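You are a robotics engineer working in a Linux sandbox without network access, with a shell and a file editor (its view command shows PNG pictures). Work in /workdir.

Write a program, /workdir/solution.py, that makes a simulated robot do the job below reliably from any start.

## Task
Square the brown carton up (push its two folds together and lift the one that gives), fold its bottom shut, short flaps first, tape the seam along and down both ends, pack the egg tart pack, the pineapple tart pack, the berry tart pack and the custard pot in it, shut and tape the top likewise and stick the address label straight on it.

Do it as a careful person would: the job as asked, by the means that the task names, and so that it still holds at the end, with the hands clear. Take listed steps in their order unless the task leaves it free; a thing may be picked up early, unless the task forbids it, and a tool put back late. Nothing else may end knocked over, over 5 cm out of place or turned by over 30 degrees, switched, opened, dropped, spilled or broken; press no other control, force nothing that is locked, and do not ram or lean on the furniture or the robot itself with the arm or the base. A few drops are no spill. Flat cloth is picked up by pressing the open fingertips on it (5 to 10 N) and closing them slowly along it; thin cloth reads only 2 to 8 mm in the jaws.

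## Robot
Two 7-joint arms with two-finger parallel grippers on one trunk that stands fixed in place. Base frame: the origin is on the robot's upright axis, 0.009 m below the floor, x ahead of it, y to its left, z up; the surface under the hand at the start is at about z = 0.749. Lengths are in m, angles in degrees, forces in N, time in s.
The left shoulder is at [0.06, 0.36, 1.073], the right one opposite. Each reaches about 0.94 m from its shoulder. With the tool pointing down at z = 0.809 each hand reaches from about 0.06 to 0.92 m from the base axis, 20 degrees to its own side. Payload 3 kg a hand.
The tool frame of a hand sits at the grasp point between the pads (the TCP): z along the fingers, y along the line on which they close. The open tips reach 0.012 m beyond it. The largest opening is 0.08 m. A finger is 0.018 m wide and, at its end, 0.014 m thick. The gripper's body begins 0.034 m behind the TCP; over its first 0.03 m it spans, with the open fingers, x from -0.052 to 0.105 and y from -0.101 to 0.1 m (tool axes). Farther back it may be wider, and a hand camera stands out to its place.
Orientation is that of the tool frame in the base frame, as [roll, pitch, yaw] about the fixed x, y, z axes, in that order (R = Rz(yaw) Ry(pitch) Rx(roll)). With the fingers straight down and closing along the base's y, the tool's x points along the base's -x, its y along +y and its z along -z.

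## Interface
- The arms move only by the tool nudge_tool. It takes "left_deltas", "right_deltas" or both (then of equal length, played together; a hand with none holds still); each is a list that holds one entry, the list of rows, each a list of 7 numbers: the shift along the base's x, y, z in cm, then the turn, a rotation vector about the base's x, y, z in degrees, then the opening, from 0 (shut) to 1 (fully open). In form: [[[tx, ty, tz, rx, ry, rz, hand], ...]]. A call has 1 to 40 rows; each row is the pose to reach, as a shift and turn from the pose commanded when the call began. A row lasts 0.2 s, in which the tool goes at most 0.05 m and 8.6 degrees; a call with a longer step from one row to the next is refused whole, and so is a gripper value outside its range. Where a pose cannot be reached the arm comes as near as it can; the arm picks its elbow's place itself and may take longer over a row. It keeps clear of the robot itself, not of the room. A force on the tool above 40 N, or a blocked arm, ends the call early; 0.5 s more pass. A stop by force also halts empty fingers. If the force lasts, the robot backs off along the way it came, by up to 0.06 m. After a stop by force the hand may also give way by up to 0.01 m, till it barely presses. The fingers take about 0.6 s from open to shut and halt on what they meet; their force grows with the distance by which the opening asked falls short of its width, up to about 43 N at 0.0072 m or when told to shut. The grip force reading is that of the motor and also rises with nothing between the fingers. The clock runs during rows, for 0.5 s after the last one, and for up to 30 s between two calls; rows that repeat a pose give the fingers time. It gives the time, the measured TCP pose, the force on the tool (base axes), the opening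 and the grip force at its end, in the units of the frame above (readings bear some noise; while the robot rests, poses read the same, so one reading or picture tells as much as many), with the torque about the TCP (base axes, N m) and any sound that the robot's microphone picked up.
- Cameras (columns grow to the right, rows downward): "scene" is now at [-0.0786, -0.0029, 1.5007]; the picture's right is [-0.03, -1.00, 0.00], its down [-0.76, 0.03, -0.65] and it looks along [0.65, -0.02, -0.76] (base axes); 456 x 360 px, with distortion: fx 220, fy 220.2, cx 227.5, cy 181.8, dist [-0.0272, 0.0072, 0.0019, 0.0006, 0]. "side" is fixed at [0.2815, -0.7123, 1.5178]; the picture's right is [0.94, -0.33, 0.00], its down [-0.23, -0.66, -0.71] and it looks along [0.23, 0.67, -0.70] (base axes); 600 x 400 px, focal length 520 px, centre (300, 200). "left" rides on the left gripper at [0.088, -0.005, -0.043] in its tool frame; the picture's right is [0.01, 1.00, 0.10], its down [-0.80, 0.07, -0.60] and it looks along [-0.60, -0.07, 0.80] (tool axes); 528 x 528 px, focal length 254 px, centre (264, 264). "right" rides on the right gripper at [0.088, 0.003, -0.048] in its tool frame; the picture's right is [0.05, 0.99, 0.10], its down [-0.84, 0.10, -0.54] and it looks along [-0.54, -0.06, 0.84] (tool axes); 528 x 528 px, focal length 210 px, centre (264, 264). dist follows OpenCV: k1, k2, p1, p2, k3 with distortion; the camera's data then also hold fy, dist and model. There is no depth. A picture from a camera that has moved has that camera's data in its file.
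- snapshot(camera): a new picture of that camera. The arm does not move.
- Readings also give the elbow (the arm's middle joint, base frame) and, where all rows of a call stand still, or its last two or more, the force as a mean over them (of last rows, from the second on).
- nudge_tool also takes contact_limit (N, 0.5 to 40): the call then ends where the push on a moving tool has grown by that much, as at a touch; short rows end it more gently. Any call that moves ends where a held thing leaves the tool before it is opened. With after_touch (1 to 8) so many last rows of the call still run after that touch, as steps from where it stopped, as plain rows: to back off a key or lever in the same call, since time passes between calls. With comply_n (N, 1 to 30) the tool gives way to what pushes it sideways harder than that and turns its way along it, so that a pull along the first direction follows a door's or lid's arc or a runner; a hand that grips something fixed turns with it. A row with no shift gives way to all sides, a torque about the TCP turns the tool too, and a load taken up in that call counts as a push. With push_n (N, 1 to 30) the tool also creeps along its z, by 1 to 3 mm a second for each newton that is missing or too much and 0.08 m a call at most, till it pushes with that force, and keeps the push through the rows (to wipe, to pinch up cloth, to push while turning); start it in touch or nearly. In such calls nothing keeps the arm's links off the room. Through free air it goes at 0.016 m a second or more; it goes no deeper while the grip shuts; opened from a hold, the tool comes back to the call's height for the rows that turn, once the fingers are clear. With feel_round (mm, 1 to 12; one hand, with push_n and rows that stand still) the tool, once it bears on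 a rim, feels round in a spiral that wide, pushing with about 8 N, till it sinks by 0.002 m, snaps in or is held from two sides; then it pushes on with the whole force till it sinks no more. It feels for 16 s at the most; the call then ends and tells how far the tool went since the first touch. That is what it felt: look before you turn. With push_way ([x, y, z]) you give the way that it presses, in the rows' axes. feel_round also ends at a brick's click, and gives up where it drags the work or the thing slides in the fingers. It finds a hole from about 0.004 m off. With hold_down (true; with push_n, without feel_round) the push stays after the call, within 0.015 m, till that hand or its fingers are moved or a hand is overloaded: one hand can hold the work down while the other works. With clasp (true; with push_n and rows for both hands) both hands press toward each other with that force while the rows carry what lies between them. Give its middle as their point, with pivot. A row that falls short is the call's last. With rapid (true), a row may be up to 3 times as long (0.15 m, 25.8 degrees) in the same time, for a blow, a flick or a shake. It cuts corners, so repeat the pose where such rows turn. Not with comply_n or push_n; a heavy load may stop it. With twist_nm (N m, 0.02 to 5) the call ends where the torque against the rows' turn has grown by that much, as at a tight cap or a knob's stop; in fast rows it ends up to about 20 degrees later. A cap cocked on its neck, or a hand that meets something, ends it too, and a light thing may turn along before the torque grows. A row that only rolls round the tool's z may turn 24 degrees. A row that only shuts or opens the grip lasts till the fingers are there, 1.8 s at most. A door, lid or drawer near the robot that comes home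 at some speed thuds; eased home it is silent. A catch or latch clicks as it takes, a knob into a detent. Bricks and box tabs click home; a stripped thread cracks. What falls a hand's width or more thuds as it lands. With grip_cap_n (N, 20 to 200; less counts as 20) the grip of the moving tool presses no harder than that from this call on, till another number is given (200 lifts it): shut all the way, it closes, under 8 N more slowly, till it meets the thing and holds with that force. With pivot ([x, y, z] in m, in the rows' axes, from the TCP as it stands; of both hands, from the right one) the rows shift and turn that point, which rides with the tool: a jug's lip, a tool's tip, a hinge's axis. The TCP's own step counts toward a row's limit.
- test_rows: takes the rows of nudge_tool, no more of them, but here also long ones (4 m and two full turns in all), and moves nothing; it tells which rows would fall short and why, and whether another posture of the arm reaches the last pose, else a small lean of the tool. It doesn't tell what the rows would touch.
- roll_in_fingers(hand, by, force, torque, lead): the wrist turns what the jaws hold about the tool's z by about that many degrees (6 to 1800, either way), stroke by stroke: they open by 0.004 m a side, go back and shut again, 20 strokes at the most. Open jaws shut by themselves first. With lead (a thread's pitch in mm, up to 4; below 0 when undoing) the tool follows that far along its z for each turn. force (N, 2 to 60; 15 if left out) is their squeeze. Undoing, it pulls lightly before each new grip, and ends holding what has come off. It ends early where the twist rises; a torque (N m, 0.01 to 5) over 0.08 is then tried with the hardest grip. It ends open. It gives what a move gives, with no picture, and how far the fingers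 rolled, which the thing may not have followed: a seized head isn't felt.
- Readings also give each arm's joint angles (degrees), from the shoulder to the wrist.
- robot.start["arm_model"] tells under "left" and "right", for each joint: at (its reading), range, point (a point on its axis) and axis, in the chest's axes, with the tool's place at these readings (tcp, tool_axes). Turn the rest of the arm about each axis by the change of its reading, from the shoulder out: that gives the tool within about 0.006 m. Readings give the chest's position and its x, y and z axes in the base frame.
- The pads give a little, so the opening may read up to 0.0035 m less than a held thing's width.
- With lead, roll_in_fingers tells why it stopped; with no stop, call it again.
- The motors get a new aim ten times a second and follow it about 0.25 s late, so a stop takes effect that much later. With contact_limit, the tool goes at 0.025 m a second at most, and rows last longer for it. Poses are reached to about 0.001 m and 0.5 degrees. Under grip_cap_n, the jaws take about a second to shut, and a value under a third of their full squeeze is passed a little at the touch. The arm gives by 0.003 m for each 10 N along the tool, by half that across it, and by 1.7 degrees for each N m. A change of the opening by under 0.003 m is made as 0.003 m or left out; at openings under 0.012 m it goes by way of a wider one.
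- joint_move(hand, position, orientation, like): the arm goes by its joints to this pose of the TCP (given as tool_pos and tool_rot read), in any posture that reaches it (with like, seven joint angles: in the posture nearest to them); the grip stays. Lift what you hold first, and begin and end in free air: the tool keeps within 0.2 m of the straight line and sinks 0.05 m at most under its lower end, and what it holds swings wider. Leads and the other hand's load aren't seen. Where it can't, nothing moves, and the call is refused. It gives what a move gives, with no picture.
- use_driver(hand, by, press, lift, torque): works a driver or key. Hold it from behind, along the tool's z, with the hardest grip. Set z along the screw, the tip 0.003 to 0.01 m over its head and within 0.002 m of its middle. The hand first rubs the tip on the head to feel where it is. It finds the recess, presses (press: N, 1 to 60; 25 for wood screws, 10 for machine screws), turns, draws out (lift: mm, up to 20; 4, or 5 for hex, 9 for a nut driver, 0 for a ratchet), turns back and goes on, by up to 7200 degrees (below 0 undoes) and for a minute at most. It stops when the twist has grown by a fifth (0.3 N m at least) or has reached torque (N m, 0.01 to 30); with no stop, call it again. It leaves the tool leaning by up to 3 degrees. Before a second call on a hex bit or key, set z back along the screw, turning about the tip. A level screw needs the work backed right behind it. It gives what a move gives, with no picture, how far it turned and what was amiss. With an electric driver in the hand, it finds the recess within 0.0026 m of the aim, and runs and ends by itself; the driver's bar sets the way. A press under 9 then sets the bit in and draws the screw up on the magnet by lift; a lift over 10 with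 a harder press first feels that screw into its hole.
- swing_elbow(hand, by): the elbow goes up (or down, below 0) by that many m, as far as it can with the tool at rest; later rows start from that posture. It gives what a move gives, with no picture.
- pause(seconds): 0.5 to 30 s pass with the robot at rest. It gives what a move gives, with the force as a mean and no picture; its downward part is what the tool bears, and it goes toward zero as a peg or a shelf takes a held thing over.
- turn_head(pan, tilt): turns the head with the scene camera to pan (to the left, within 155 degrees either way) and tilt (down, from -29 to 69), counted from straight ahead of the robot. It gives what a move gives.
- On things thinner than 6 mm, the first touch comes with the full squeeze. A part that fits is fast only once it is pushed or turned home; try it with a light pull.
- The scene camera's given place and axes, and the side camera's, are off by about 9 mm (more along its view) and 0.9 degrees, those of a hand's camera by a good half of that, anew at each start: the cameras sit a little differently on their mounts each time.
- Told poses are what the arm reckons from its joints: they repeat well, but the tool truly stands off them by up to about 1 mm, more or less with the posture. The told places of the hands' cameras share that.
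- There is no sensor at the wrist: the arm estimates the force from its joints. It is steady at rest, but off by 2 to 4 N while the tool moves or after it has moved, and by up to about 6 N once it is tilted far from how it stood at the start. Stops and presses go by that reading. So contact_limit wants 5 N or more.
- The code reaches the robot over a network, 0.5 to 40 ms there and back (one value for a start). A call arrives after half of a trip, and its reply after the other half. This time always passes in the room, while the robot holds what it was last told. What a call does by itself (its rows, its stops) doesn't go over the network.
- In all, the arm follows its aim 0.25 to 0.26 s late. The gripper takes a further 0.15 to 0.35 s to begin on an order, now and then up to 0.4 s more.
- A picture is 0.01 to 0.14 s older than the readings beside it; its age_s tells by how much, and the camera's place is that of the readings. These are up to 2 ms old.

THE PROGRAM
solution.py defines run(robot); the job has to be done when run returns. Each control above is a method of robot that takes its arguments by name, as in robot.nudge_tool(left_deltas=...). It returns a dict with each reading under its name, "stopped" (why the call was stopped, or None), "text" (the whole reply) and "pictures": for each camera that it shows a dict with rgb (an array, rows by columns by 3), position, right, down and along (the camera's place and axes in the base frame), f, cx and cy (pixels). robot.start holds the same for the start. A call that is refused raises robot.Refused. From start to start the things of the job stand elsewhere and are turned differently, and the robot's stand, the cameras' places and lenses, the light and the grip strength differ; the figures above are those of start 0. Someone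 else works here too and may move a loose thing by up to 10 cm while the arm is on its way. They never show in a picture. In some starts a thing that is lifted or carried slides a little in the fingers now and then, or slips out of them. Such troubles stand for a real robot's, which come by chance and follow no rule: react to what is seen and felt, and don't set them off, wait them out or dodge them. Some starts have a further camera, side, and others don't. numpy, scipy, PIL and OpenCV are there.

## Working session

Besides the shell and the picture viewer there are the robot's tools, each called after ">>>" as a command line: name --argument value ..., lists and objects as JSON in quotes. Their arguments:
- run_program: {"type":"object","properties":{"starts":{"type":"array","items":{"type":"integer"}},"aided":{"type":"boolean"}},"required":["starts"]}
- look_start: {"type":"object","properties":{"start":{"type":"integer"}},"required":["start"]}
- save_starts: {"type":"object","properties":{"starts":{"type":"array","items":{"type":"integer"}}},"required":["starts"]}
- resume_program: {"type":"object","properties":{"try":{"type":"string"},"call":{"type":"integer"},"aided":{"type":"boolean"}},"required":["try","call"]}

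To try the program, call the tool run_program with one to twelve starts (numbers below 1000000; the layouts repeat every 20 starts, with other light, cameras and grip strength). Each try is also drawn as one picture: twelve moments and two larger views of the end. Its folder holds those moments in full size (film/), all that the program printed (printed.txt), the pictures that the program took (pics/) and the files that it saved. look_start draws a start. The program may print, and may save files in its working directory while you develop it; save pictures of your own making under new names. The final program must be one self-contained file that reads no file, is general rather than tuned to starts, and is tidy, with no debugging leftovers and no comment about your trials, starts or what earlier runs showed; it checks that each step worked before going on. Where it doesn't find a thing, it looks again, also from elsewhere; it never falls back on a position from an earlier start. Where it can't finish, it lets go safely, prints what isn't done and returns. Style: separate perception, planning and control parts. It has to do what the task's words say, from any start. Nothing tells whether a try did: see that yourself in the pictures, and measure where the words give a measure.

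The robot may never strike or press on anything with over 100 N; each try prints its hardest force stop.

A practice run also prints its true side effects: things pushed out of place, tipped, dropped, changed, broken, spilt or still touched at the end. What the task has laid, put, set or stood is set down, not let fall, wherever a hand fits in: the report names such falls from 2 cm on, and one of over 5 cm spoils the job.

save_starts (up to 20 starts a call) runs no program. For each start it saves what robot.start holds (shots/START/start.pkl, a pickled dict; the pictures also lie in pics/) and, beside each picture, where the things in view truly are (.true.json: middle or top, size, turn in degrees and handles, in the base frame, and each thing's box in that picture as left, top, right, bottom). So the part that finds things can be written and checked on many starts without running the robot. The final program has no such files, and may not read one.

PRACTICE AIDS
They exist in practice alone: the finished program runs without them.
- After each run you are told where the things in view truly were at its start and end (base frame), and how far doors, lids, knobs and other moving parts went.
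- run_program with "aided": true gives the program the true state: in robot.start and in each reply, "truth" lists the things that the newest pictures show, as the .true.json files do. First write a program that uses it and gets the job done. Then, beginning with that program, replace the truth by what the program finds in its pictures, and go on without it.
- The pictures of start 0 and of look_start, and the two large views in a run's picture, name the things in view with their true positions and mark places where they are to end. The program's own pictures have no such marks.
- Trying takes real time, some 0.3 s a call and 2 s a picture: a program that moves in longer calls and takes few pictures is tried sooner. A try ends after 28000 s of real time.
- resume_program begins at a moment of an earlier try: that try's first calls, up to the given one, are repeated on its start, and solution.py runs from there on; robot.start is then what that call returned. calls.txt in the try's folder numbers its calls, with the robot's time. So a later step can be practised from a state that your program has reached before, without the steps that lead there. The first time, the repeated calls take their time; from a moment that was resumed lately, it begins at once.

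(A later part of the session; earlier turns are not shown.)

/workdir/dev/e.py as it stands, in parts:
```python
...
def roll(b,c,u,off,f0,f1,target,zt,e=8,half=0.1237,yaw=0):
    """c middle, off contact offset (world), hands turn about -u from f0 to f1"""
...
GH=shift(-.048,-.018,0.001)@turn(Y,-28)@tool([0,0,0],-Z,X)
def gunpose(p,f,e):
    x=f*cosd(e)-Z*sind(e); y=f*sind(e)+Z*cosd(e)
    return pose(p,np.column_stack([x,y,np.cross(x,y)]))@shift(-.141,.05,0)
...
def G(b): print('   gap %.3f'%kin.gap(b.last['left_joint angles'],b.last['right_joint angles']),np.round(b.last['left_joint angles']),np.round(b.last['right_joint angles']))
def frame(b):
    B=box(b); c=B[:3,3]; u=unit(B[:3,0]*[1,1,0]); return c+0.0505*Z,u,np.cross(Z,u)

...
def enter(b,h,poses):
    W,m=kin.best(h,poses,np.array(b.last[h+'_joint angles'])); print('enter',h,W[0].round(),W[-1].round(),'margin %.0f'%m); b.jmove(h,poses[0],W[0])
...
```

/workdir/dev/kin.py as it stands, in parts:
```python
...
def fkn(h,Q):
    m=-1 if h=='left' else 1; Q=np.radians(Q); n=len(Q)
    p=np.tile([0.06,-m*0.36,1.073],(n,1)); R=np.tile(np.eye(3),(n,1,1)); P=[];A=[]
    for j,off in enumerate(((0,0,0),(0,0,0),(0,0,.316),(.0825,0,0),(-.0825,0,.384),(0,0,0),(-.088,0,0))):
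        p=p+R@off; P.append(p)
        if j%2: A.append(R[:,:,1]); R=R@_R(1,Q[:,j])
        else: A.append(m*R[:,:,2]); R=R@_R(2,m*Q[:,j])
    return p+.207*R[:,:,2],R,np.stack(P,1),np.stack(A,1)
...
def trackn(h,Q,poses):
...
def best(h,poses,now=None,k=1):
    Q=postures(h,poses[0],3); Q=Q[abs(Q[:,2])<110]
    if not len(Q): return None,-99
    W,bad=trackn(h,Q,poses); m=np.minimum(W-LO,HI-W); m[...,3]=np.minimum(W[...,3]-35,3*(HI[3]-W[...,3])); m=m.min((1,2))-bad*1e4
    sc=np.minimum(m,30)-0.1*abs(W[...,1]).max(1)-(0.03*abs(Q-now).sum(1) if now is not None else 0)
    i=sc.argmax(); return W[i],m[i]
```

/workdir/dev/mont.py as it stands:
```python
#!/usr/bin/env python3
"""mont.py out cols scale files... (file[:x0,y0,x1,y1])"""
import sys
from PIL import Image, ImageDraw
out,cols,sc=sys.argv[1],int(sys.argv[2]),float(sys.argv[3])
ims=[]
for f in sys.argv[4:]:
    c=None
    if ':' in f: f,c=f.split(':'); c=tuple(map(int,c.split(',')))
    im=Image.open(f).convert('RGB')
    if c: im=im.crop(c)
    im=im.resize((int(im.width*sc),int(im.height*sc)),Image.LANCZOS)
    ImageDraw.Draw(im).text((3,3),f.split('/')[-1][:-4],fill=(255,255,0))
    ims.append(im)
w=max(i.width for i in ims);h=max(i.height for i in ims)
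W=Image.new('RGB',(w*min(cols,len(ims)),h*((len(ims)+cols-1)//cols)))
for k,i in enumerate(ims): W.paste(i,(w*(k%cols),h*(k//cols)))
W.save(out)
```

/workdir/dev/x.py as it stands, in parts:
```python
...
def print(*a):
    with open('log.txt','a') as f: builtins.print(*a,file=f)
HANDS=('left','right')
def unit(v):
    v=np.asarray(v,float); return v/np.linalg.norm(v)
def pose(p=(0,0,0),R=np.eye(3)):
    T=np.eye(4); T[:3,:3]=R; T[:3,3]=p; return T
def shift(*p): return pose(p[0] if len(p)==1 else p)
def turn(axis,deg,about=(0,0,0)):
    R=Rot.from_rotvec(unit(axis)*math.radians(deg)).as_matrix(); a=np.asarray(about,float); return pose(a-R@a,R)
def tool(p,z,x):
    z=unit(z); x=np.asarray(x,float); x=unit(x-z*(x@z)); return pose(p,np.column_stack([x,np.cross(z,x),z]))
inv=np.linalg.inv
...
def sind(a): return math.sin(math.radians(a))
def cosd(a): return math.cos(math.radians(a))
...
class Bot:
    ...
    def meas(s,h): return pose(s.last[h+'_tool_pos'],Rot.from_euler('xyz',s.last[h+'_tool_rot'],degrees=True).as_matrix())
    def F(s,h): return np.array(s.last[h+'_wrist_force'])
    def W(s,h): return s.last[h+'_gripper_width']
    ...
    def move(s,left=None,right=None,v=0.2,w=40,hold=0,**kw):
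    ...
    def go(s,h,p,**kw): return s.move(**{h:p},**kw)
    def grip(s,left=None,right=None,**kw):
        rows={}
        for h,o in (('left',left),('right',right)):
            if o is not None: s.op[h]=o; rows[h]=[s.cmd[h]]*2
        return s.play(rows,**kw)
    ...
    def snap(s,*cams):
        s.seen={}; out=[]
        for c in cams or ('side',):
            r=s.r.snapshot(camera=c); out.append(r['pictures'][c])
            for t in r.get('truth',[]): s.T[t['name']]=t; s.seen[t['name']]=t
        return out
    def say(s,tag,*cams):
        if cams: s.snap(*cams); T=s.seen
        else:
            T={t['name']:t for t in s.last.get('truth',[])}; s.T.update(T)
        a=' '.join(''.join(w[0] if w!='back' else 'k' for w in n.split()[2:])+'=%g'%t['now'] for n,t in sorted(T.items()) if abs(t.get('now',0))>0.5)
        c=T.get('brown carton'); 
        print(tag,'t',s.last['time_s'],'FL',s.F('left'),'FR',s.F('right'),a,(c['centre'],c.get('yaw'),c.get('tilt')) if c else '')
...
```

```bash
cd /workdir && sed -i 's/s\/ rw=\[0-9.\]\*\/\/;/s\/ rw=[0-9.]*\/\/;/' dev/show; dev/show | sed 's/ lbf.*rbf=[0-9.]*//' | grep -v '^left_\|^right_\|^chest\|^head'; d=$(dev/last); python3 dev/mont.py v/a.png 4 2.2 $(ls $d/pics/*side.png | tail -8 | sed 's/$/:190,130,370,310/')
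```

```text
enter left [ 17. -16. 5. 139. 6. 56. -74.] [ 11. -18. -2. 144. 4. 54. -85.] margin 70
l t 139.9 FL [-0.3 -0.5 14.7] FR [ 0.9 -1.6 -3.1] kbf=90.3 ktf=1.4 fbf=90.3 ftf=1.3 ([0.387, -0.016, 0.873], -92.0, 90)
 gap 0.195 [ 19. 2. 14. 139. 5. 37. -63.] [ -2. -53. 12. 164. -39. 12. 42.]
 gap 0.097 [ 19. 2. 14. 139. 5. 37. -63.] [-32. -54. 59. 168. -36. -10. 71.]
pre t 146.6 FL [-1.4 -2.4 13.9] FR [ 1.9 -3.9 -2.3] kbf=90.3 fbf=90.3 ftf=1.4 ([0.387, -0.016, 0.873], -92.0, 90)
0.142 t 148.0 FL [-0.3 -2.5 12.6] FR [ 1.6 -2.3 -2.8] kbf=90.3 fbf=90.3 ftf=1.4 ([0.387, -0.016, 0.873], -92.0, 90)
0.139 t 148.9 FL [-0.2 -2.7 12.3] FR [ 1.3 -2.1 -2.5] kbf=90.3 fbf=90.3 ftf=1.4 ([0.387, -0.016, 0.873], -92.0, 90)
0.137 t 149.8 FL [-0.3 -2.7 12.5] FR [ 0.7 -2.4 -2.6] kbf=90.3 fbf=90.3 ftf=1.4 ([0.387, -0.016, 0.873], -92.0, 90)
0.135 t 150.8 FL [-0.2 -2.8 12.5] FR [ 0.3 -3. -2.6] kbf=90.3 fbf=90.3 ftf=1.4 ([0.387, -0.016, 0.873], -92.0, 90)
0.133 t 151.7 FL [-0.4 -1.6 12.5] FR [ 0.7 -5.5 -2.6] kbf=90.3 fbf=90.3 ftf=1.4 ([0.387, -0.016, 0.874], -92.0, 90)
0.131 t 152.6 FL [-0.5 -0.5 12.8] FR [ 0.7 -6.6 -1.9] kbf=90.3 fbf=90.3 ftf=1.4 ([0.387, -0.016, 0.874], -92.0, 90)
in t 152.6 FL [-0.5 -0.5 12.8] FR [ 0.7 -6.6 -1.9] kbf=90.3 fbf=90.3 ftf=1.4 ([0.387, -0.016, 0.874], -92.0, 90)
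0.131 -0.035 t 154.0 FL [-0.6 -0.5 12.9] FR [ 1.8 -5.2 -1.8] kbf=90.3 ktf=1.3 fbf=90.3 ftf=1.4 ([0.387, -0.016, 0.874], -92.0, 90)
0.131 -0.020 t 155.4 FL [-0.7 -0.6 13. ] FR [ 2.1 -4.3 -2.6] kbf=90.3 ktf=1.3 fbf=90.3 ftf=1.4 ([0.387, -0.016, 0.874], -92.0, 90)
0.131 0.000 t 157.0 FL [-0.6 0.2 12.9] FR [-0.3 -4.5 -2.6] kbf=90.3 ktf=1.3 fbf=90.3 ftf=1.4 ([0.387, -0.015, 0.874], -92.0, 90)
0.129 0.008 t 158.1 FL [-0.7 -2.5 12.7] FR [ 0.6 -3.6 -1.1] kbf=90.3 ktf=1.3 fbf=90.3 ftf=1.4 ([0.387, -0.016, 0.873], -92.0, 90)
 ! {'heard': 'rip'}
0.122 0.011 t 159.3 FL [-0.6 -2.5 12.5] FR [ 1.3 -6.1 0. ] kbf=90.3 ktf=1.3 fbf=90.3 ftf=1.4 ([0.387, -0.016, 0.873], -92.0, 90)
0.110 0.011 t 160.5 FL [-0.5 -2.4 12.6] FR [ 1.8 -7.7 0. ] kbf=90.3 ktf=1.3 fbf=90.3 ftf=1.4 ([0.387, -0.016, 0.873], -92.0, 90)
0.090 0.011 t 162.0 FL [-0.7 -2.3 12.6] FR [ 2.4 -7.8 2.8] kbf=90.3 ktf=1.2 fbf=90.3 ftf=1.5 ([0.387, -0.016, 0.873], -92.0, 90)
 gap 0.022 [ 19. 2. 14. 139. 5. 37. -63.] [-20. -49. 54. 156. -32. 9. 66.]
time_s: 162.0
right joints allow a turn about the tool's z of: [130.0, -300.0]
['egg tart pack', 'pineapple tart pack', 'berry tart pack', 'custard pot', 'address label', 'red tape gun']
104 162.1 s snapshot
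```

View /workdir/v/a.png

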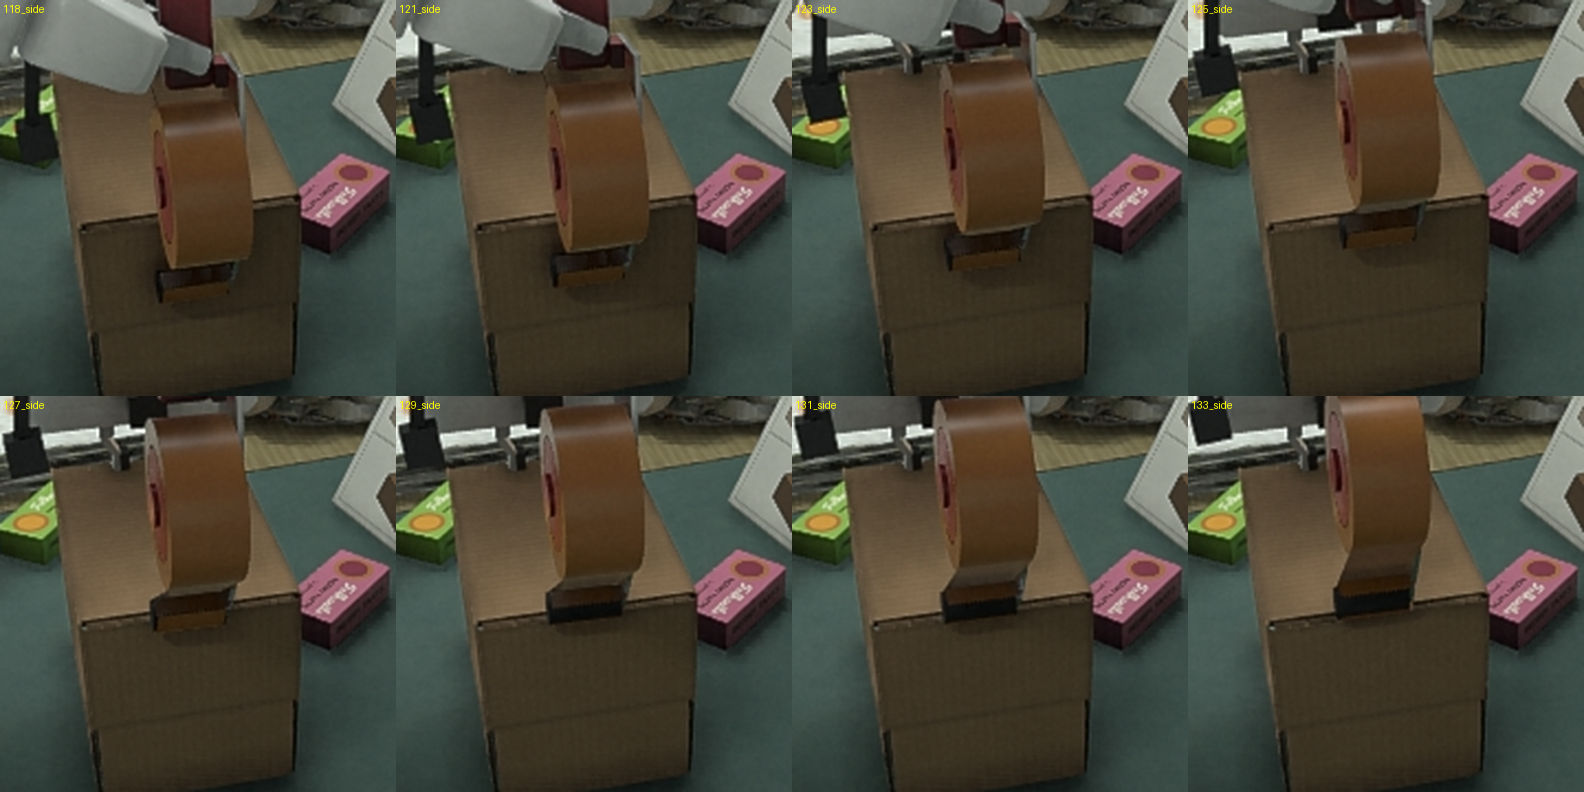

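```bash
cd /workdir && cat >> dev/e.py <<'EOF'
def gs(b,tag,top,u,*cams):
    b.snap(*(cams or ('side',))); T=b.seen; g=T.get('red tape gun'); s=''
    if g:
        c=np.array(g['centre']); d=np.array(g['handles'][0])-c
        Gp=b.meas('right')@inv(GH); s='dev %s'%(1000*(c-Gp[:3,3])@Gp[:3,:3]).round()
    a=[T.get('brown carton %s bottom flap'%n,{}).get('now') for n in ('front','back')]; c=T.get('brown carton',{})
    print(tag,'L',b.F('left'),'R',b.F('right'),'tq',np.array(b.last['right_ft_torque']),'w',b.W('right'),b.last['right_grip_force'],s,a,c.get('centre'),c.get('yaw'))
EOF
cat > solution.py <<'EOF'
import sys; sys.path.insert(0,'/workdir/dev')
from e import *
def run(robot):
    b=Bot(robot); b.op={'right':0,'left':0.03}
    top=np.array([.469,-.02,.9235]); u=unit([-.0409,-.9992,0]); w=np.cross(Z,u)
    R=lambda s,h,e=80: gunpose(top+s*u+h*Z,u,e)@GH
    gs(b,'now',top,u)
    for p in ((.11,.011,80),(.11,.011,100),(.11,.010,110),(.10,.010,110),(.08,.010,110),(.06,.010,115),(.03,.010,120),(0.,.010,120)):
        b.go('right',R(*p),v=0.03,hold=1); gs(b,p,top,u)
    b.go('left',[shift(0,0,.07)@b.cmd['left'],shift(0.1,.3,.2)@b.cmd['left']]); gs(b,'left off',top,u)
    for p in ((-.03,.010,120),(-.06,.009,120),(-.09,.009,110),(-.11,.009,100)):
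        b.go('right',R(*p),v=0.03,hold=1); gs(b,p,top,u)
EOF
cd dev; python3 -c "
from e import *
import builtins
top=np.array([.469,-.02,.9235]); u=unit([-.0409,-.9992,0])
R=lambda s,h,e=80: gunpose(top+s*u+h*Z,u,e)@GH
builtins.print(kin.trackn('right',np.array([[-20,-49,54,156,-32,9,66.]]),[R(.09,.011),R(.11,.011,110),R(0,.01,120),R(-.11,.01,100)])[0][0][::2].round())"; grep -n nudge ../runs/030_start4/calls.txt | tail -1
```

```text
[[-20. -49.  54. 157. -32.   7.  67.]
 [-22. -48.  46. 167. -30. -10.  70.]
 [-26. -42.  38. 174. -30. -29.  69.]
 [-30. -41.  54. 171. -18. -32.  76.]
 [-31. -43.  64. 166. -11. -27.  80.]
 [-30. -46.  68. 158. -11. -14.  80.]
 [-31. -47.  73. 149. -12.  -2.  79.]]
103:103 162.0 s nudge_tool
```

>>> resume_program --try "030_start4" --call 103 --aided true

```text
start 4: the program ran to its end; ended at 176 s after 16 calls; force stops 0; side effects: order carton back bottom is still touched; order carton front bottom is still touched; tape gun is still touched; picture: runs/031_start4/film.png
truly, at the start (base frame, m): brown carton middle [0.45, 0.073, 0.744], turned -92.0 degrees; egg tart pack middle [0.281, 0.254, 0.759], turned 102.0 degrees; brown carton inside top [0.405, 0.074, 0.825], turned -92.0 degrees; pineapple tart pack middle [0.394, 0.292, 0.759], turned 51.0 degrees; berry tart pack middle [0.653, 0.063, 0.759], turned -141.0 degrees; custard pot middle [0.586, 0.25, 0.77], turned -138.0 degrees; address label middle [0.822, -0.248, 0.817], turned -107.0 degrees; brown carton back wall middle [0.445, -0.087, 0.753], turned to 178.0 degrees (shut 90.0, open 0.0); brown carton back top flap middle [0.536, -0.09, 0.753], turned to 0.0 degrees (shut 90.0, open 0.0); brown carton right wall middle [0.443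, -0.127, 0.746], turned to 2.0 degrees (shut 90.0, open 0.0); brown carton back bottom flap middle [0.353, -0.084, 0.753], turned to 0.0 degrees (shut 90.0, open 0.0); brown carton right bottom flap middle [0.356, -0.124, 0.746], turned to -0.0 degrees (shut 90.0, open 0.0); brown carton front top flap middle [0.541, 0.07, 0.744], turned to 0.0 degrees (shut 90.0, open 0.0); brown carton left top flap middle [0.539, 0.11, 0.75], turned to 0.0 degrees (shut 90.0, open 0.0); brown carton left wall middle [0.451, 0.113, 0.75], turned to 2.0 degrees (shut 90.0, open 0.0); folded white t-shirt middle [0.446, 0.533, 0.791], turned -87.0 degrees
truly, at the end (base frame, m): brown carton middle [0.387, -0.015, 0.874], turned -93.0 degrees; egg tart pack middle [0.281, 0.254, 0.759], turned 102.0 degrees; brown carton inside top [0.469, -0.018, 0.918], turned -93.0 degrees; pineapple tart pack middle [0.394, 0.292, 0.759], turned 51.0 degrees; berry tart pack middle [0.653, 0.063, 0.759], turned -141.0 degrees; custard pot middle [0.586, 0.25, 0.77], turned -138.0 degrees; address label middle [0.822, -0.248, 0.817], turned -107.0 degrees; brown carton left bottom flap middle [0.473, 0.062, 0.92], turned to 90.3 degrees (shut 90.0, open 0.0); brown carton left wall middle [0.475, 0.103, 0.873], turned to 89.6 degrees (shut 90.0, open 0.0); red tape gun middle [0.456, -0.191, 1.029], turned -153.0 degrees; brown carton front bottom flap middle [0.428, -0.016, 0.924], turned to 90.3 degrees (shut 90.0, open 0.0); brown carton back bottom flap middle [0.51, -0.021, 0.924], turned to 90.3 degrees (shut 90.0, open 0.0); brown carton back wall middle [0.551, -0.023, 0.874], turned to 90.4 degrees (shut 90.0, open 0.0); brown carton left top flap middle [0.475, 0.103, 0.786], turned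 to -0.0 degrees (shut 90.0, open 0.0); brown carton right bottom flap middle [0.466, -0.1, 0.921], turned to 90.3 degrees (shut 90.0, open 0.0); brown carton back top flap middle [0.55, -0.023, 0.782], turned to 1.7 degrees (shut 90.0, open 0.0)
truly, parts that move: brown carton back wall turns from 90 (shut) to 0 (open) degrees: 178 at the start, 90.4 to 178 on the way, 90.4 at the end; brown carton back top flap turns from 90 (shut) to 0 (open) degrees: 0 at the start, 0 to 1.8 on the way, 1.7 at the end; brown carton right wall turns from 90 (shut) to 0 (open) degrees: 2 at the start, 2 to 89.6 on the way, 89.6 at the end; brown carton back bottom flap turns from 90 (shut) to 0 (open) degrees: 0 at the start, 0 to 90.3 on the way, 90.3 at the end; brown carton right bottom flap turns from 90 (shut) to 0 (open) degrees: -0 at the start, -0 to 90.3 on the way, 90.3 at the end; brown carton front top flap turns from 90 (shut) to 0 (open) degrees: 0 at the start, 0 to 1.5 on the way, 0.9 at the end; brown carton left top flap turns from 90 (shut) to 0 (open) degrees: 0 at the start, 0 to 0 on the way, -0 at the end; brown carton left wall turns from 90 (shut) to 0 (open) degrees: 2 at the start, 2 to 89.6 on the way, 89.6 at the end
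```

```bash
cd /workdir && dev/show; d=$(dev/last); python3 dev/mont.py v/a.png 4 2 $(ls $d/pics/*side.png | tail -12 | sed -n '1p;3p;4p;5p;7p;8p;10p;12p' | sed 's/$/:190,110,370,290/')
```

```text
now L [-0.7 -2.3 12.6] R [ 2.4 -7.8 2.8] tq [-0.57 0.02 0.26] w 0.0248 20.1 dev [-1. 6. 0.] [90.3, 90.3] [0.387, -0.016, 0.873] -92.0
(0.11, 0.011, 80) L [-0.8 -2.5 12.8] R [ 2.4 -2.7 -1.1] tq [-0.14 0.2 -0.12] w 0.0244 19.7 dev [-0. 5. 0.] [90.3, 90.3] [0.387, -0.016, 0.873] -92.0
 ! {'heard': 'rip'}
(0.11, 0.011, 100) L [-0.9 0.3 14.7] R [ 1.9 -5.8 -2.5] tq [-0.39 0.41 0.18] w 0.0251 20.1 dev [-1. 6. 1.] [90.3, 90.3] [0.387, -0.015, 0.874] -92.0
(0.11, 0.01, 110) L [-0.1 1.3 16.6] R [ 1.8 -4.1 -2.6] tq [-0.57 0.28 0.05] w 0.0254 20.4 dev [-1. 7. 1.] [90.3, 90.3] [0.388, -0.016, 0.874] -92.0
(0.1, 0.01, 110) L [-0.8 2.5 17.2] R [ 2.1 -5.5 -3.7] tq [-0.66 0.3 -0.06] w 0.0264 20.0 dev [-1. 9. 1.] [90.3, 90.3] [0.388, -0.015, 0.874] -92.0
(0.08, 0.01, 110) L [-0.4 2.6 16.8] R [ 1.6 -7.2 -3. ] tq [-0.77 0.32 0.3 ] w 0.0291 19.7 dev [-3. 14. 3.] [90.3, 90.3] [0.388, -0.015, 0.874] -92.0
(0.06, 0.01, 115) L [-1.8 3.9 17. ] R [ 1.7 -7. -1.5] tq [-0.74 0.37 0.16] w 0.0328 19.9 dev [-6. 19. 3.] [90.3, 90.3] [0.388, -0.015, 0.874] -92.0
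 ! {'right hand out of reach, approached as far as the arm can': 'row 2 (row 2: joint 4, 6 at its end (1 is at the shoulder); short by 0.005 m and 1.0 degrees)'}
 ! off right [ 0.0001 -0.0127 0.0057] 4.117640655832581 [-19.4, -32.9, 47.3, 173.3, 0.3, -31.8, 54.9]
(0.03, 0.01, 120) L [-0.8 3.9 15.4] R [ 2. -7.6 -2. ] tq [-0.86 0.14 0.21] w 0.0343 19.9 dev [-6. 22. 4.] [90.3, 90.3] [0.388, -0.015, 0.874] -92.0
 ! {'right hand out of reach, approached as far as the arm can': 'row 4 (row 4: joint 4, 6 at its end (1 is at the shoulder); short by 0.005 m and 1.0 degrees)'}
 ! off right [-0.0016 -0.0273 0.0015] 3.5348700118018237 [-24.2, -35.1, 52.9, 172.1, -3.5, -31.4, 62.1]
119 175.8 s nudge_tool
```

View /workdir/v/a.png

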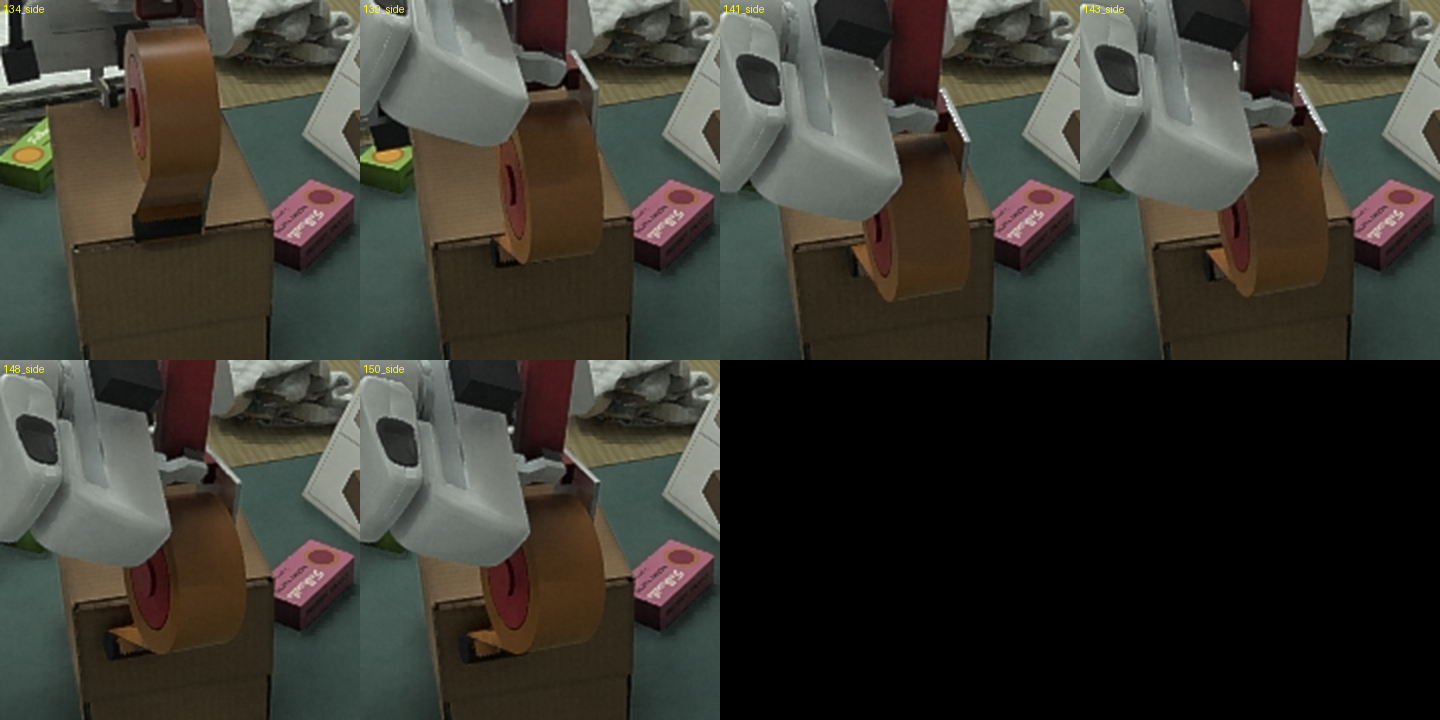

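```bash
cd /workdir
cat > solution.py <<'EOF'
import sys; sys.path.insert(0,'/workdir/dev')
from e import *
def run(robot):
    b=Bot(robot); b.op={'right':0,'left':0.03}
    top=np.array([.469,-.02,.9235]); u=unit([-.0409,-.9992,0]); w=np.cross(Z,u)
    R=lambda s,h,e=80: gunpose(top+s*u+h*Z,u,e)@GH
    gs(b,'now',top,u); b.grip(right=0,grip_cap_n=200); gs(b,'cap',top,u)
    for p in ((.122,.02),(.122,.03),(.122,.05),(.122,.09),(.122,.08),(.09,.075,65),(.065,.05,55),(.05,.025,50),(.047,.012,50)):
        b.go('right',R(*p),v=0.03,hold=1); gs(b,p,top,u)
        if p==(.122,.08): b.go('left',[shift(0,0,.07)@b.cmd['left'],shift(0.1,.3,.2)@b.cmd['left']]); gs(b,'left off',top,u)
EOF
sed -n 96,103p runs/030_start4/calls.txt | tr '\n' ' '
```

```text
96 157.0 s snapshot 97 158.1 s nudge_tool 98 158.2 s snapshot 99 159.3 s nudge_tool 100 159.3 s snapshot 101 160.5 s nudge_tool 102 160.5 s snapshot 103 162.0 s nudge_tool 
```

>>> resume_program --try "030_start4" --call 99 --aided true

```text
start 4: the program ran to its end; ended at 181 s after 23 calls; force stops 0; side effects: tape gun is still touched; picture: runs/032_start4/film.png
truly, at the start (base frame, m): brown carton middle [0.45, 0.073, 0.744], turned -92.0 degrees; egg tart pack middle [0.281, 0.254, 0.759], turned 102.0 degrees; brown carton inside top [0.405, 0.074, 0.825], turned -92.0 degrees; pineapple tart pack middle [0.394, 0.292, 0.759], turned 51.0 degrees; berry tart pack middle [0.653, 0.063, 0.759], turned -141.0 degrees; custard pot middle [0.586, 0.25, 0.77], turned -138.0 degrees; address label middle [0.822, -0.248, 0.817], turned -107.0 degrees; brown carton back wall middle [0.445, -0.087, 0.753], turned to 178.0 degrees (shut 90.0, open 0.0); brown carton back top flap middle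 [0.536, -0.09, 0.753], turned to 0.0 degrees (shut 90.0, open 0.0); brown carton right wall middle [0.443, -0.127, 0.746], turned to 2.0 degrees (shut 90.0, open 0.0); brown carton back bottom flap middle [0.353, -0.084, 0.753], turned to 0.0 degrees (shut 90.0, open 0.0); brown carton right bottom flap middle [0.356, -0.124, 0.746], turned to -0.0 degrees (shut 90.0, open 0.0); brown carton front top flap middle [0.541, 0.07, 0.744], turned to 0.0 degrees (shut 90.0, open 0.0); brown carton left top flap middle [0.539, 0.11, 0.75], turned to 0.0 degrees (shut 90.0, open 0.0); brown carton left wall middle [0.451, 0.113, 0.75], turned to 2.0 degrees (shut 90.0, open 0.0); folded white t-shirt middle [0.446, 0.533, 0.791], turned -87.0 degrees
truly, at the end (base frame, m): brown carton middle [0.398, -0.018, 0.873], turned -90.0 degrees; egg tart pack middle [0.281, 0.254, 0.759], turned 102.0 degrees; brown carton inside top [0.48, -0.018, 0.918], turned -90.0 degrees; pineapple tart pack middle [0.394, 0.292, 0.759], turned 51.0 degrees; berry tart pack middle [0.653, 0.063, 0.759], turned -141.0 degrees; custard pot middle [0.586, 0.25, 0.77], turned -138.0 degrees; address label middle [0.822, -0.248, 0.817], turned -107.0 degrees; red tape gun middle [0.466, -0.013, 1.077], turned -97.0 degrees; brown carton left bottom flap middle [0.48, 0.062, 0.92], turned to 90.0 degrees (shut 90.0, open 0.0); brown carton front bottom flap middle [0.439, -0.018, 0.924], turned to 90.3 degrees (shut 90.0, open 0.0); brown carton back bottom flap middle [0.521, -0.02, 0.928], turned to 83.9 degrees (shut 90.0, open 0.0); brown carton right bottom flap middle [0.48, -0.1, 0.92], turned to 90.0 degrees (shut 90.0, open 0.0); brown carton left wall middle [0.481, 0.103, 0.873],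 turned to 89.4 degrees (shut 90.0, open 0.0); brown carton back wall middle [0.562, -0.02, 0.873], turned to 90.6 degrees (shut 90.0, open 0.0); brown carton right wall middle [0.479, -0.141, 0.873], turned to 89.4 degrees (shut 90.0, open 0.0); brown carton left top flap middle [0.481, 0.103, 0.786], turned to -0.0 degrees (shut 90.0, open 0.0)
truly, parts that move: brown carton back wall turns from 90 (shut) to 0 (open) degrees: 178 at the start, 90.4 to 178 on the way, 90.6 at the end; brown carton back top flap turns from 90 (shut) to 0 (open) degrees: 0 at the start, 0 to 3 on the way, 3 at the end; brown carton right wall turns from 90 (shut) to 0 (open) degrees: 2 at the start, 2 to 89.6 on the way, 89.4 at the end; brown carton back bottom flap turns from 90 (shut) to 0 (open) degrees: 0 at the start, 0 to 90.3 on the way, 83.9 at the end; brown carton right bottom flap turns from 90 (shut) to 0 (open) degrees: -0 at the start, -0 to 90.3 on the way, 90 at the end; brown carton front top flap turns from 90 (shut) to 0 (open) degrees: 0 at the start, 0 to 1.4 on the way, 0.4 at the end; brown carton left top flap turns from 90 (shut) to 0 (open) degrees: 0 at the start, 0 to 0 on the way, -0 at the end; brown carton left wall turns from 90 (shut) to 0 (open) degrees: 2 at the start, 2 to 89.6 on the way, 89.4 at the end
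```

```bash
cd /workdir && dev/show; d=$(dev/last); python3 dev/mont.py v/a.png 4 2 $(ls $d/pics/*side.png | tail -8 | sed 's/$/:190,90,370,270/')
```

```text
now L [-0.6 -2.5 12.5] R [ 1.3 -6.1 0. ] tq [-0.17 0.13 0.12] w 0.0221 20.1 dev [ 0. -1. 1.] [90.3, 90.3] [0.387, -0.016, 0.873] -92.0
cap L [-0.5 -2.3 12.7] R [ 1.3 -6. -0.1] tq [-0.15 0.14 0.13] w 0.0221 19.8 dev [ 0. -1. 1.] [90.3, 90.3] [0.387, -0.016, 0.873] -92.0
(0.122, 0.02) L [-0.6 -2.7 12.8] R [ 1.4 -2.7 -2.9] tq [0.39 0.35 0.04] w 0.022 20.1 dev [ 0. -1. 1.] [90.3, 90.3] [0.387, -0.016, 0.873] -92.0
(0.122, 0.03) L [-0.7 -2.6 12.8] R [ 0.8 -1.1 -3.3] tq [ 0.27 0.33 -0.1 ] w 0.022 20.0 dev [ 1. -1. 1.] [90.3, 90.3] [0.387, -0.016, 0.873] -92.0
(0.122, 0.05) L [-0.5 -2.6 12.7] R [ 1.5 -1.4 -3. ] tq [0.29 0.32 0.04] w 0.022 20.0 dev [ 0. -1. 0.] [90.3, 90.3] [0.387, -0.016, 0.873] -92.0
(0.122, 0.09) L [-0.6 -2.5 12.7] R [ 2.7 -3.6 -4.2] tq [0.4 0.17 0.25] w 0.022 20.5 dev [ 1. -0. 1.] [90.3, 90.3] [0.387, -0.016, 0.873] -92.0
(0.122, 0.08) L [-0.5 -2.6 12.7] R [ 2.4 -4.2 -3.5] tq [0.47 0.39 0.26] w 0.022 19.4 dev [ 1. -1. 1.] [90.3, 90.3] [0.387, -0.016, 0.873] -92.0
 ! {'heard': 'rip'}
left off L [ 1. -1. 0.8] R [ 2.1 -2.8 -3.8] tq [0.28 0.27 0.08] w 0.022 20.1 dev [ 1. -1. 0.] [53.3, 53.3] [0.387, -0.015, 0.873] -92.0
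(0.09, 0.075, 65) L [0.5 0.5 1.6] R [ 2.2 -1.5 -1.7] tq [ 0.46 0.36 -0.04] w 0.022 19.9 dev [ 1. -1. 0.] [53.3, 53.3] [0.387, -0.015, 0.873] -92.0
(0.065, 0.05, 55) L [0.6 0. 2.2] R [-0.8 -3.8 -0.3] tq [0.19 0.31 0.18] w 0.022 19.5 dev [ 1. -1. 0.] [65.4, 57.9] [0.393, -0.017, 0.873] -91.0
(0.05, 0.025, 50) L [-0.2 0.8 2.2] R [-0.8 -3.3 3.9] tq [ 0.11 0.49 -0.07] w 0.022 19.5 dev [ 1. -0. 2.] [83.0, 76.7] [0.398, -0.018, 0.873] -90.0
(0.047, 0.012, 50) L [0. 0.7 1.8] R [ 0. -2.4 9.1] tq [-0.23 0.54 0.06] w 0.0221 20.9 dev [ 0. -1. 2.] [90.3, 83.9] [0.398, -0.018, 0.873] -90.0
122 180.8 s snapshot
```

View /workdir/v/a.png

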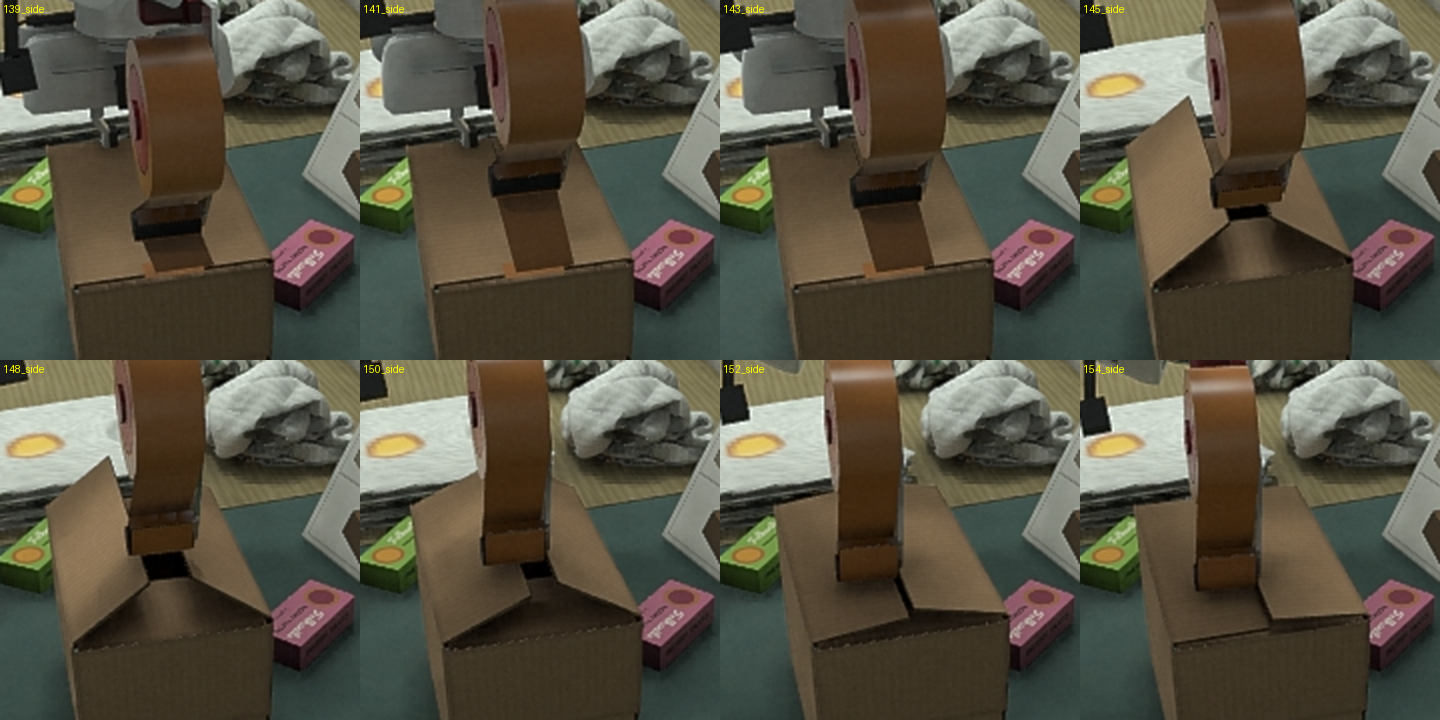

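```bash
cd /workdir
cd dev; cat > /tmp/s.py <<'EOF'
import sys; sys.path.insert(0,'/workdir/dev')
from e import *
import builtins; P=builtins.print
for c in ((.5,0),(.55,-.05),(.55,.05),(.6,0),(.6,-.1)):
  o=[]
  for yaw in (-110,-90,-70,-50,-30,-10):
    u=np.array([cosd(yaw),sind(yaw),0]); r=[]
    for z in (.925,.85):
        top=np.array([*c,z]); R=lambda s,h,e: gunpose(top+s*u+h*Z,u,e)@GH
        W,m=kin.best('right',[R(.17,.05,90),R(.136,-.05,120),R(.14,.02,100),R(-.14,.02,45),R(-.14,-.05,40),R(-.14,-.05,65),R(-.17,.05,65)])
        if W is None: r.append('  --  '); continue
        Pj=kin.fkn('right',W)[2]; r.append('%3.0f/%.2f'%(max(m,-99),Pj[:,[4,6],0].min()))
    o.append('%d: '%yaw+' '.join(r))
  P(c,' | '.join(o))
EOF
time python3 /tmp/s.py
```

```text
(0.5, 0) -110: -99/0.21 -99/0.19 | -90:   1/0.27  -5/0.27 | -70:  23/0.21  14/0.21 | -50:  12/0.14  17/0.14 | -30:  15/0.06   7/0.06 | -10:   7/0.06  -7/0.06
(0.55, -0.05) -110: -99/0.24 -99/0.24 | -90:   2/0.34   5/0.35 | -70:  24/0.26  19/0.26 | -50:  10/0.17  20/0.15 | -30:   9/0.11   4/0.11 | -10:   3/0.12 -14/0.14
(0.55, 0.05) -110: -99/0.26 -99/0.21 | -90: -31/0.32 -43/0.32 | -70:  23/0.26  13/0.26 | -50:  16/0.19  15/0.19 | -30:  13/0.11   8/0.11 | -10:   5/0.11  -8/0.11
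(0.6, 0) -110: -99/0.25 -99/0.23 | -90:   1/0.37   1/0.39 | -70:  29/0.31  19/0.31 | -50:  12/0.24  15/0.20 | -30:  13/0.16   4/0.16 | -10: -99/0.23 -99/0.21
(0.6, -0.1) -110: -31/0.32 -76/0.32 | -90:   5/0.39   9/0.40 | -70:  27/0.31  25/0.31 | -50:  21/0.21  14/0.20 | -30:   9/0.16  -2/0.16 | -10: -51/0.23 -57/0.19
real	0m2.536s
user	0m2.571s
sys	0m0.092s
```

```bash
cd /workdir && cat > solution.py <<'EOF'
import sys; sys.path.insert(0,'/workdir/dev')
from e import *
def run(robot):
    b=Bot(robot); top,u,w=frame(b); c=top-.0505*Z
    for h,s in (('left',-1),('right',1)):
        H=shift(c+s*u*.1737+.1*Z)@tool([0,0,0],-s*u*cosd(8)-Z*sind(8),Z); enter(b,h,[shift(.05*Z)@H,shift(-.1*Z-.05*s*u)@H])
    roll(b,c,u,0*Z,0,0,np.array([.55,-.055,c[2]]),0,yaw=27)
    b.move(*[shift(.15*Z)@b.cmd[h] for h in HANDS])
    top,u,w=frame(b); print(top,u)
    H=pose([.499,-.312,.771])@turn(Z,2)@GH
    L=lambda s,h,lean=4: tool(top+s*u+h*Z,-Z*cosd(lean)+u*sind(lean),-u)@shift(0,0,-0.012)
    R=lambda s,h,e: gunpose(top+s*u+h*Z,u,e)@GH
    b.grip(right=0.06,left=0.03)
    enter(b,'right',[shift(0.3*Z)@H,H,shift(0.3*Z)@H,R(.17,.1,90),R(.136,-.05,120),R(.14,.02,100),R(-.14,.02,45),R(-.14,-.05,40),R(-.14,-.05,65)])
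    b.go('right',[shift(0.08*Z)@H]); b.go('right',H,v=0.05); b.grip(right=0)
    b.go('right',shift(0.3*Z)@H,v=0.1)
    enter(b,'left',[L(-0.2,0.12),L(-0.1,0),L(-0.3,0.1)]); b.go('left',L(-0.105,0.07)); b.go('left',L(-0.105,-0.005),v=0.05); b.say('l')
    b.go('right',[R(.17,.1,90),R(.16,-.05,90)]); G(b); gs(b,'pre',top,u)
    for e,d in ((80,.004),(100,.002),(100,.005),(115,.002),(115,.005),(115,.008)):
        b.go('right',R(.145,-.05,e),v=.05); b.go('right',R(.1362-d,-.05,e),v=.03,hold=2); gs(b,(e,d),top,u); b.go('right',R(.15,-.04,90),v=.05); b.snap('side')
EOF
```

```text
(no output)
```

>>> resume_program --try "025_start4" --call 66 --aided true

```text
start 4: the program ran to its end; ended at 204 s after 62 calls; force stops 0; side effects: order carton back bottom is still touched; tape gun is still touched; order carton front bottom is still touched; picture: runs/033_start4/film.png
truly, at the start (base frame, m): brown carton middle [0.45, 0.073, 0.744], turned -92.0 degrees; egg tart pack middle [0.281, 0.254, 0.759], turned 102.0 degrees; brown carton inside top [0.405, 0.074, 0.825], turned -92.0 degrees; pineapple tart pack middle [0.394, 0.292, 0.759], turned 51.0 degrees; berry tart pack middle [0.653, 0.063, 0.759], turned -141.0 degrees; custard pot middle [0.586, 0.25, 0.77], turned -138.0 degrees; address label middle [0.822, -0.248, 0.817], turned -107.0 degrees; brown carton back wall middle [0.445, -0.087, 0.753], turned to 178.0 degrees (shut 90.0, open 0.0); brown carton back top flap middle [0.536, -0.09, 0.753], turned to 0.0 degrees (shut 90.0, open 0.0); brown carton right wall middle [0.443, -0.127, 0.746], turned to 2.0 degrees (shut 90.0, open 0.0); brown carton back bottom flap middle [0.353, -0.084, 0.753], turned to 0.0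 degrees (shut 90.0, open 0.0); brown carton right bottom flap middle [0.356, -0.124, 0.746], turned to -0.0 degrees (shut 90.0, open 0.0); brown carton front top flap middle [0.541, 0.07, 0.744], turned to 0.0 degrees (shut 90.0, open 0.0); brown carton left top flap middle [0.539, 0.11, 0.75], turned to 0.0 degrees (shut 90.0, open 0.0); brown carton left wall middle [0.451, 0.113, 0.75], turned to 2.0 degrees (shut 90.0, open 0.0); folded white t-shirt middle [0.446, 0.533, 0.791], turned -87.0 degrees
truly, at the end (base frame, m): brown carton middle [0.474, -0.091, 0.869], turned -64.0 degrees; egg tart pack middle [0.281, 0.254, 0.759], turned 102.0 degrees; brown carton inside top [0.538, -0.06, 0.929], turned -64.0 degrees; pineapple tart pack middle [0.394, 0.292, 0.759], turned 51.0 degrees; berry tart pack middle [0.657, 0.065, 0.759], turned -140.0 degrees; custard pot middle [0.586, 0.25, 0.77], turned -138.0 degrees; address label middle [0.822, -0.248, 0.817], turned -107.0 degrees; brown carton left bottom flap middle [0.502, 0.011, 0.931], turned to 90.0 degrees (shut 90.0, open 0.0); brown carton left wall middle [0.494, 0.052, 0.885], turned to 88.8 degrees (shut 90.0, open 0.0); red tape gun middle [0.637, -0.234, 1.038], turned -169.0 degrees; brown carton back bottom flap middle [0.574, -0.046, 0.943], turned to 90.3 degrees (shut 90.0, open 0.0); brown carton front bottom flap middle [0.493, -0.082, 0.944], turned to 62.4 degrees (shut 90.0, open 0.0); brown carton back wall middle [0.619, -0.024, 0.902], turned to 91.2 degrees (shut 90.0, open 0.0); brown carton left top flap middle [0.51, 0.06, 0.799], turned to -0.0 degrees (shut 90.0, open 0.0); brown carton right bottom flap middle [0.574, -0.134, 0.931], turned to 90.0 degrees (shut 90.0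, open 0.0); brown carton back top flap middle [0.641, -0.014, 0.814], turned to -8.4 degrees (shut 90.0, open 0.0)
truly, parts that move: brown carton back wall turns from 90 (shut) to 0 (open) degrees: 178 at the start, 90.4 to 178 on the way, 91.2 at the end; brown carton back top flap turns from 90 (shut) to 0 (open) degrees: 0 at the start, -8.4 to 0 on the way, -8.4 at the end; brown carton right wall turns from 90 (shut) to 0 (open) degrees: 2 at the start, 2 to 89.6 on the way, 88.8 at the end; brown carton back bottom flap turns from 90 (shut) to 0 (open) degrees: 0 at the start, 0 to 90.3 on the way, 90.3 at the end; brown carton right bottom flap turns from 90 (shut) to 0 (open) degrees: -0 at the start, -0 to 90 on the way, 90 at the end; brown carton front top flap turns from 90 (shut) to 0 (open) degrees: 0 at the start, 0 to 4.3 on the way, 2.3 at the end; brown carton left top flap turns from 90 (shut) to 0 (open) degrees: 0 at the start, 0 to 0 on the way, -0 at the end; brown carton left wall turns from 90 (shut) to 0 (open) degrees: 2 at the start, 2 to 89.6 on the way, 88.8 at the end
```

```bash
cd /workdir && dev/show | tail -13; d=$(dev/last); python3 dev/mont.py v/a.png 6 1.5 $(ls $d/pics/*side.png | tail -12 | sed 's/$/:270,130,450,310/'); grep -n snapshot $d/calls.txt | tail -13 | head -1
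```

```text
enter right [ 78. -92. -58. 158. -84. 87. -125.] [ 156. -60. -83. 130. -128. 86. 76.] margin -17
enter left [-39. -34. 61. 134. 36. 66. -62.] [-28. -40. 45. 149. 35. 64. -71.] margin 55
l t 166.8 FL [-7.7 -0.4 33.3] FR [ 2.4 -1.2 -3.7] kbf=90.3 ktf=-4.3 fbf=62.4 lbf=90 lw=89 rbf=90 ([0.474, -0.09, 0.869], -64.0, 78)
 gap 0.142 [-70. -31. 102. 126. 43. 52. -59.] [107. -22. -94. 146. -1. -28. -24.]
pre L [-6.6 0.7 32.5] R [ 1.3 -0.9 -3. ] tq [0.13 0.27 0.02] w 0.022 19.4 dev [ 1. -1. 0.] [62.4, 90.3] [0.474, -0.091, 0.869] -64.0
(80, 0.004) L [-6.7 1.7 31.3] R [ 2. -4.4 -3.1] tq [-0.28 -0.02 0.03] w 0.022 20.0 dev [ 0. -1. -0.] [62.4, 90.3] [0.474, -0.091, 0.869] -64.0
 ! {'heard': 'rip'}
(100, 0.002) L [-6.9 1.1 30.5] R [ 1.4 -2.6 -1.5] tq [-0.27 0.1 0.12] w 0.022 20.3 dev [ 1. -1. -0.] [62.4, 90.3] [0.473, -0.091, 0.869] -64.0
(100, 0.005) L [-6.5 0.4 29.8] R [ 2.1 -3.9 -3.1] tq [-0.48 -0.05 0.19] w 0.0221 20.0 dev [ 1. -1. -0.] [62.4, 90.3] [0.473, -0.091, 0.869] -64.0
(115, 0.002) L [-3.9 1.1 30.9] R [ 3.8 -4.6 0.2] tq [-0.34 0.18 0.19] w 0.022 20.6 dev [ 1. -1. -0.] [62.4, 90.3] [0.473, -0.091, 0.869] -64.0
(115, 0.005) L [-4.3 -1.7 29.2] R [ 4.1 -4.8 -1.6] tq [-0.44 0.09 0.21] w 0.0221 19.6 dev [ 0. -0. -0.] [62.4, 90.3] [0.473, -0.091, 0.869] -64.0
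(115, 0.008) L [-5.2 0.5 27.2] R [ 3. -5.6 -0.9] tq [-0.44 0.05 0.16] w 0.0225 20.3 dev [ 1. 1. -0.] [62.4, 90.3] [0.473, -0.091, 0.869] -64.0
128 204.4 s snapshot
98:98 172.5 s snapshot
```

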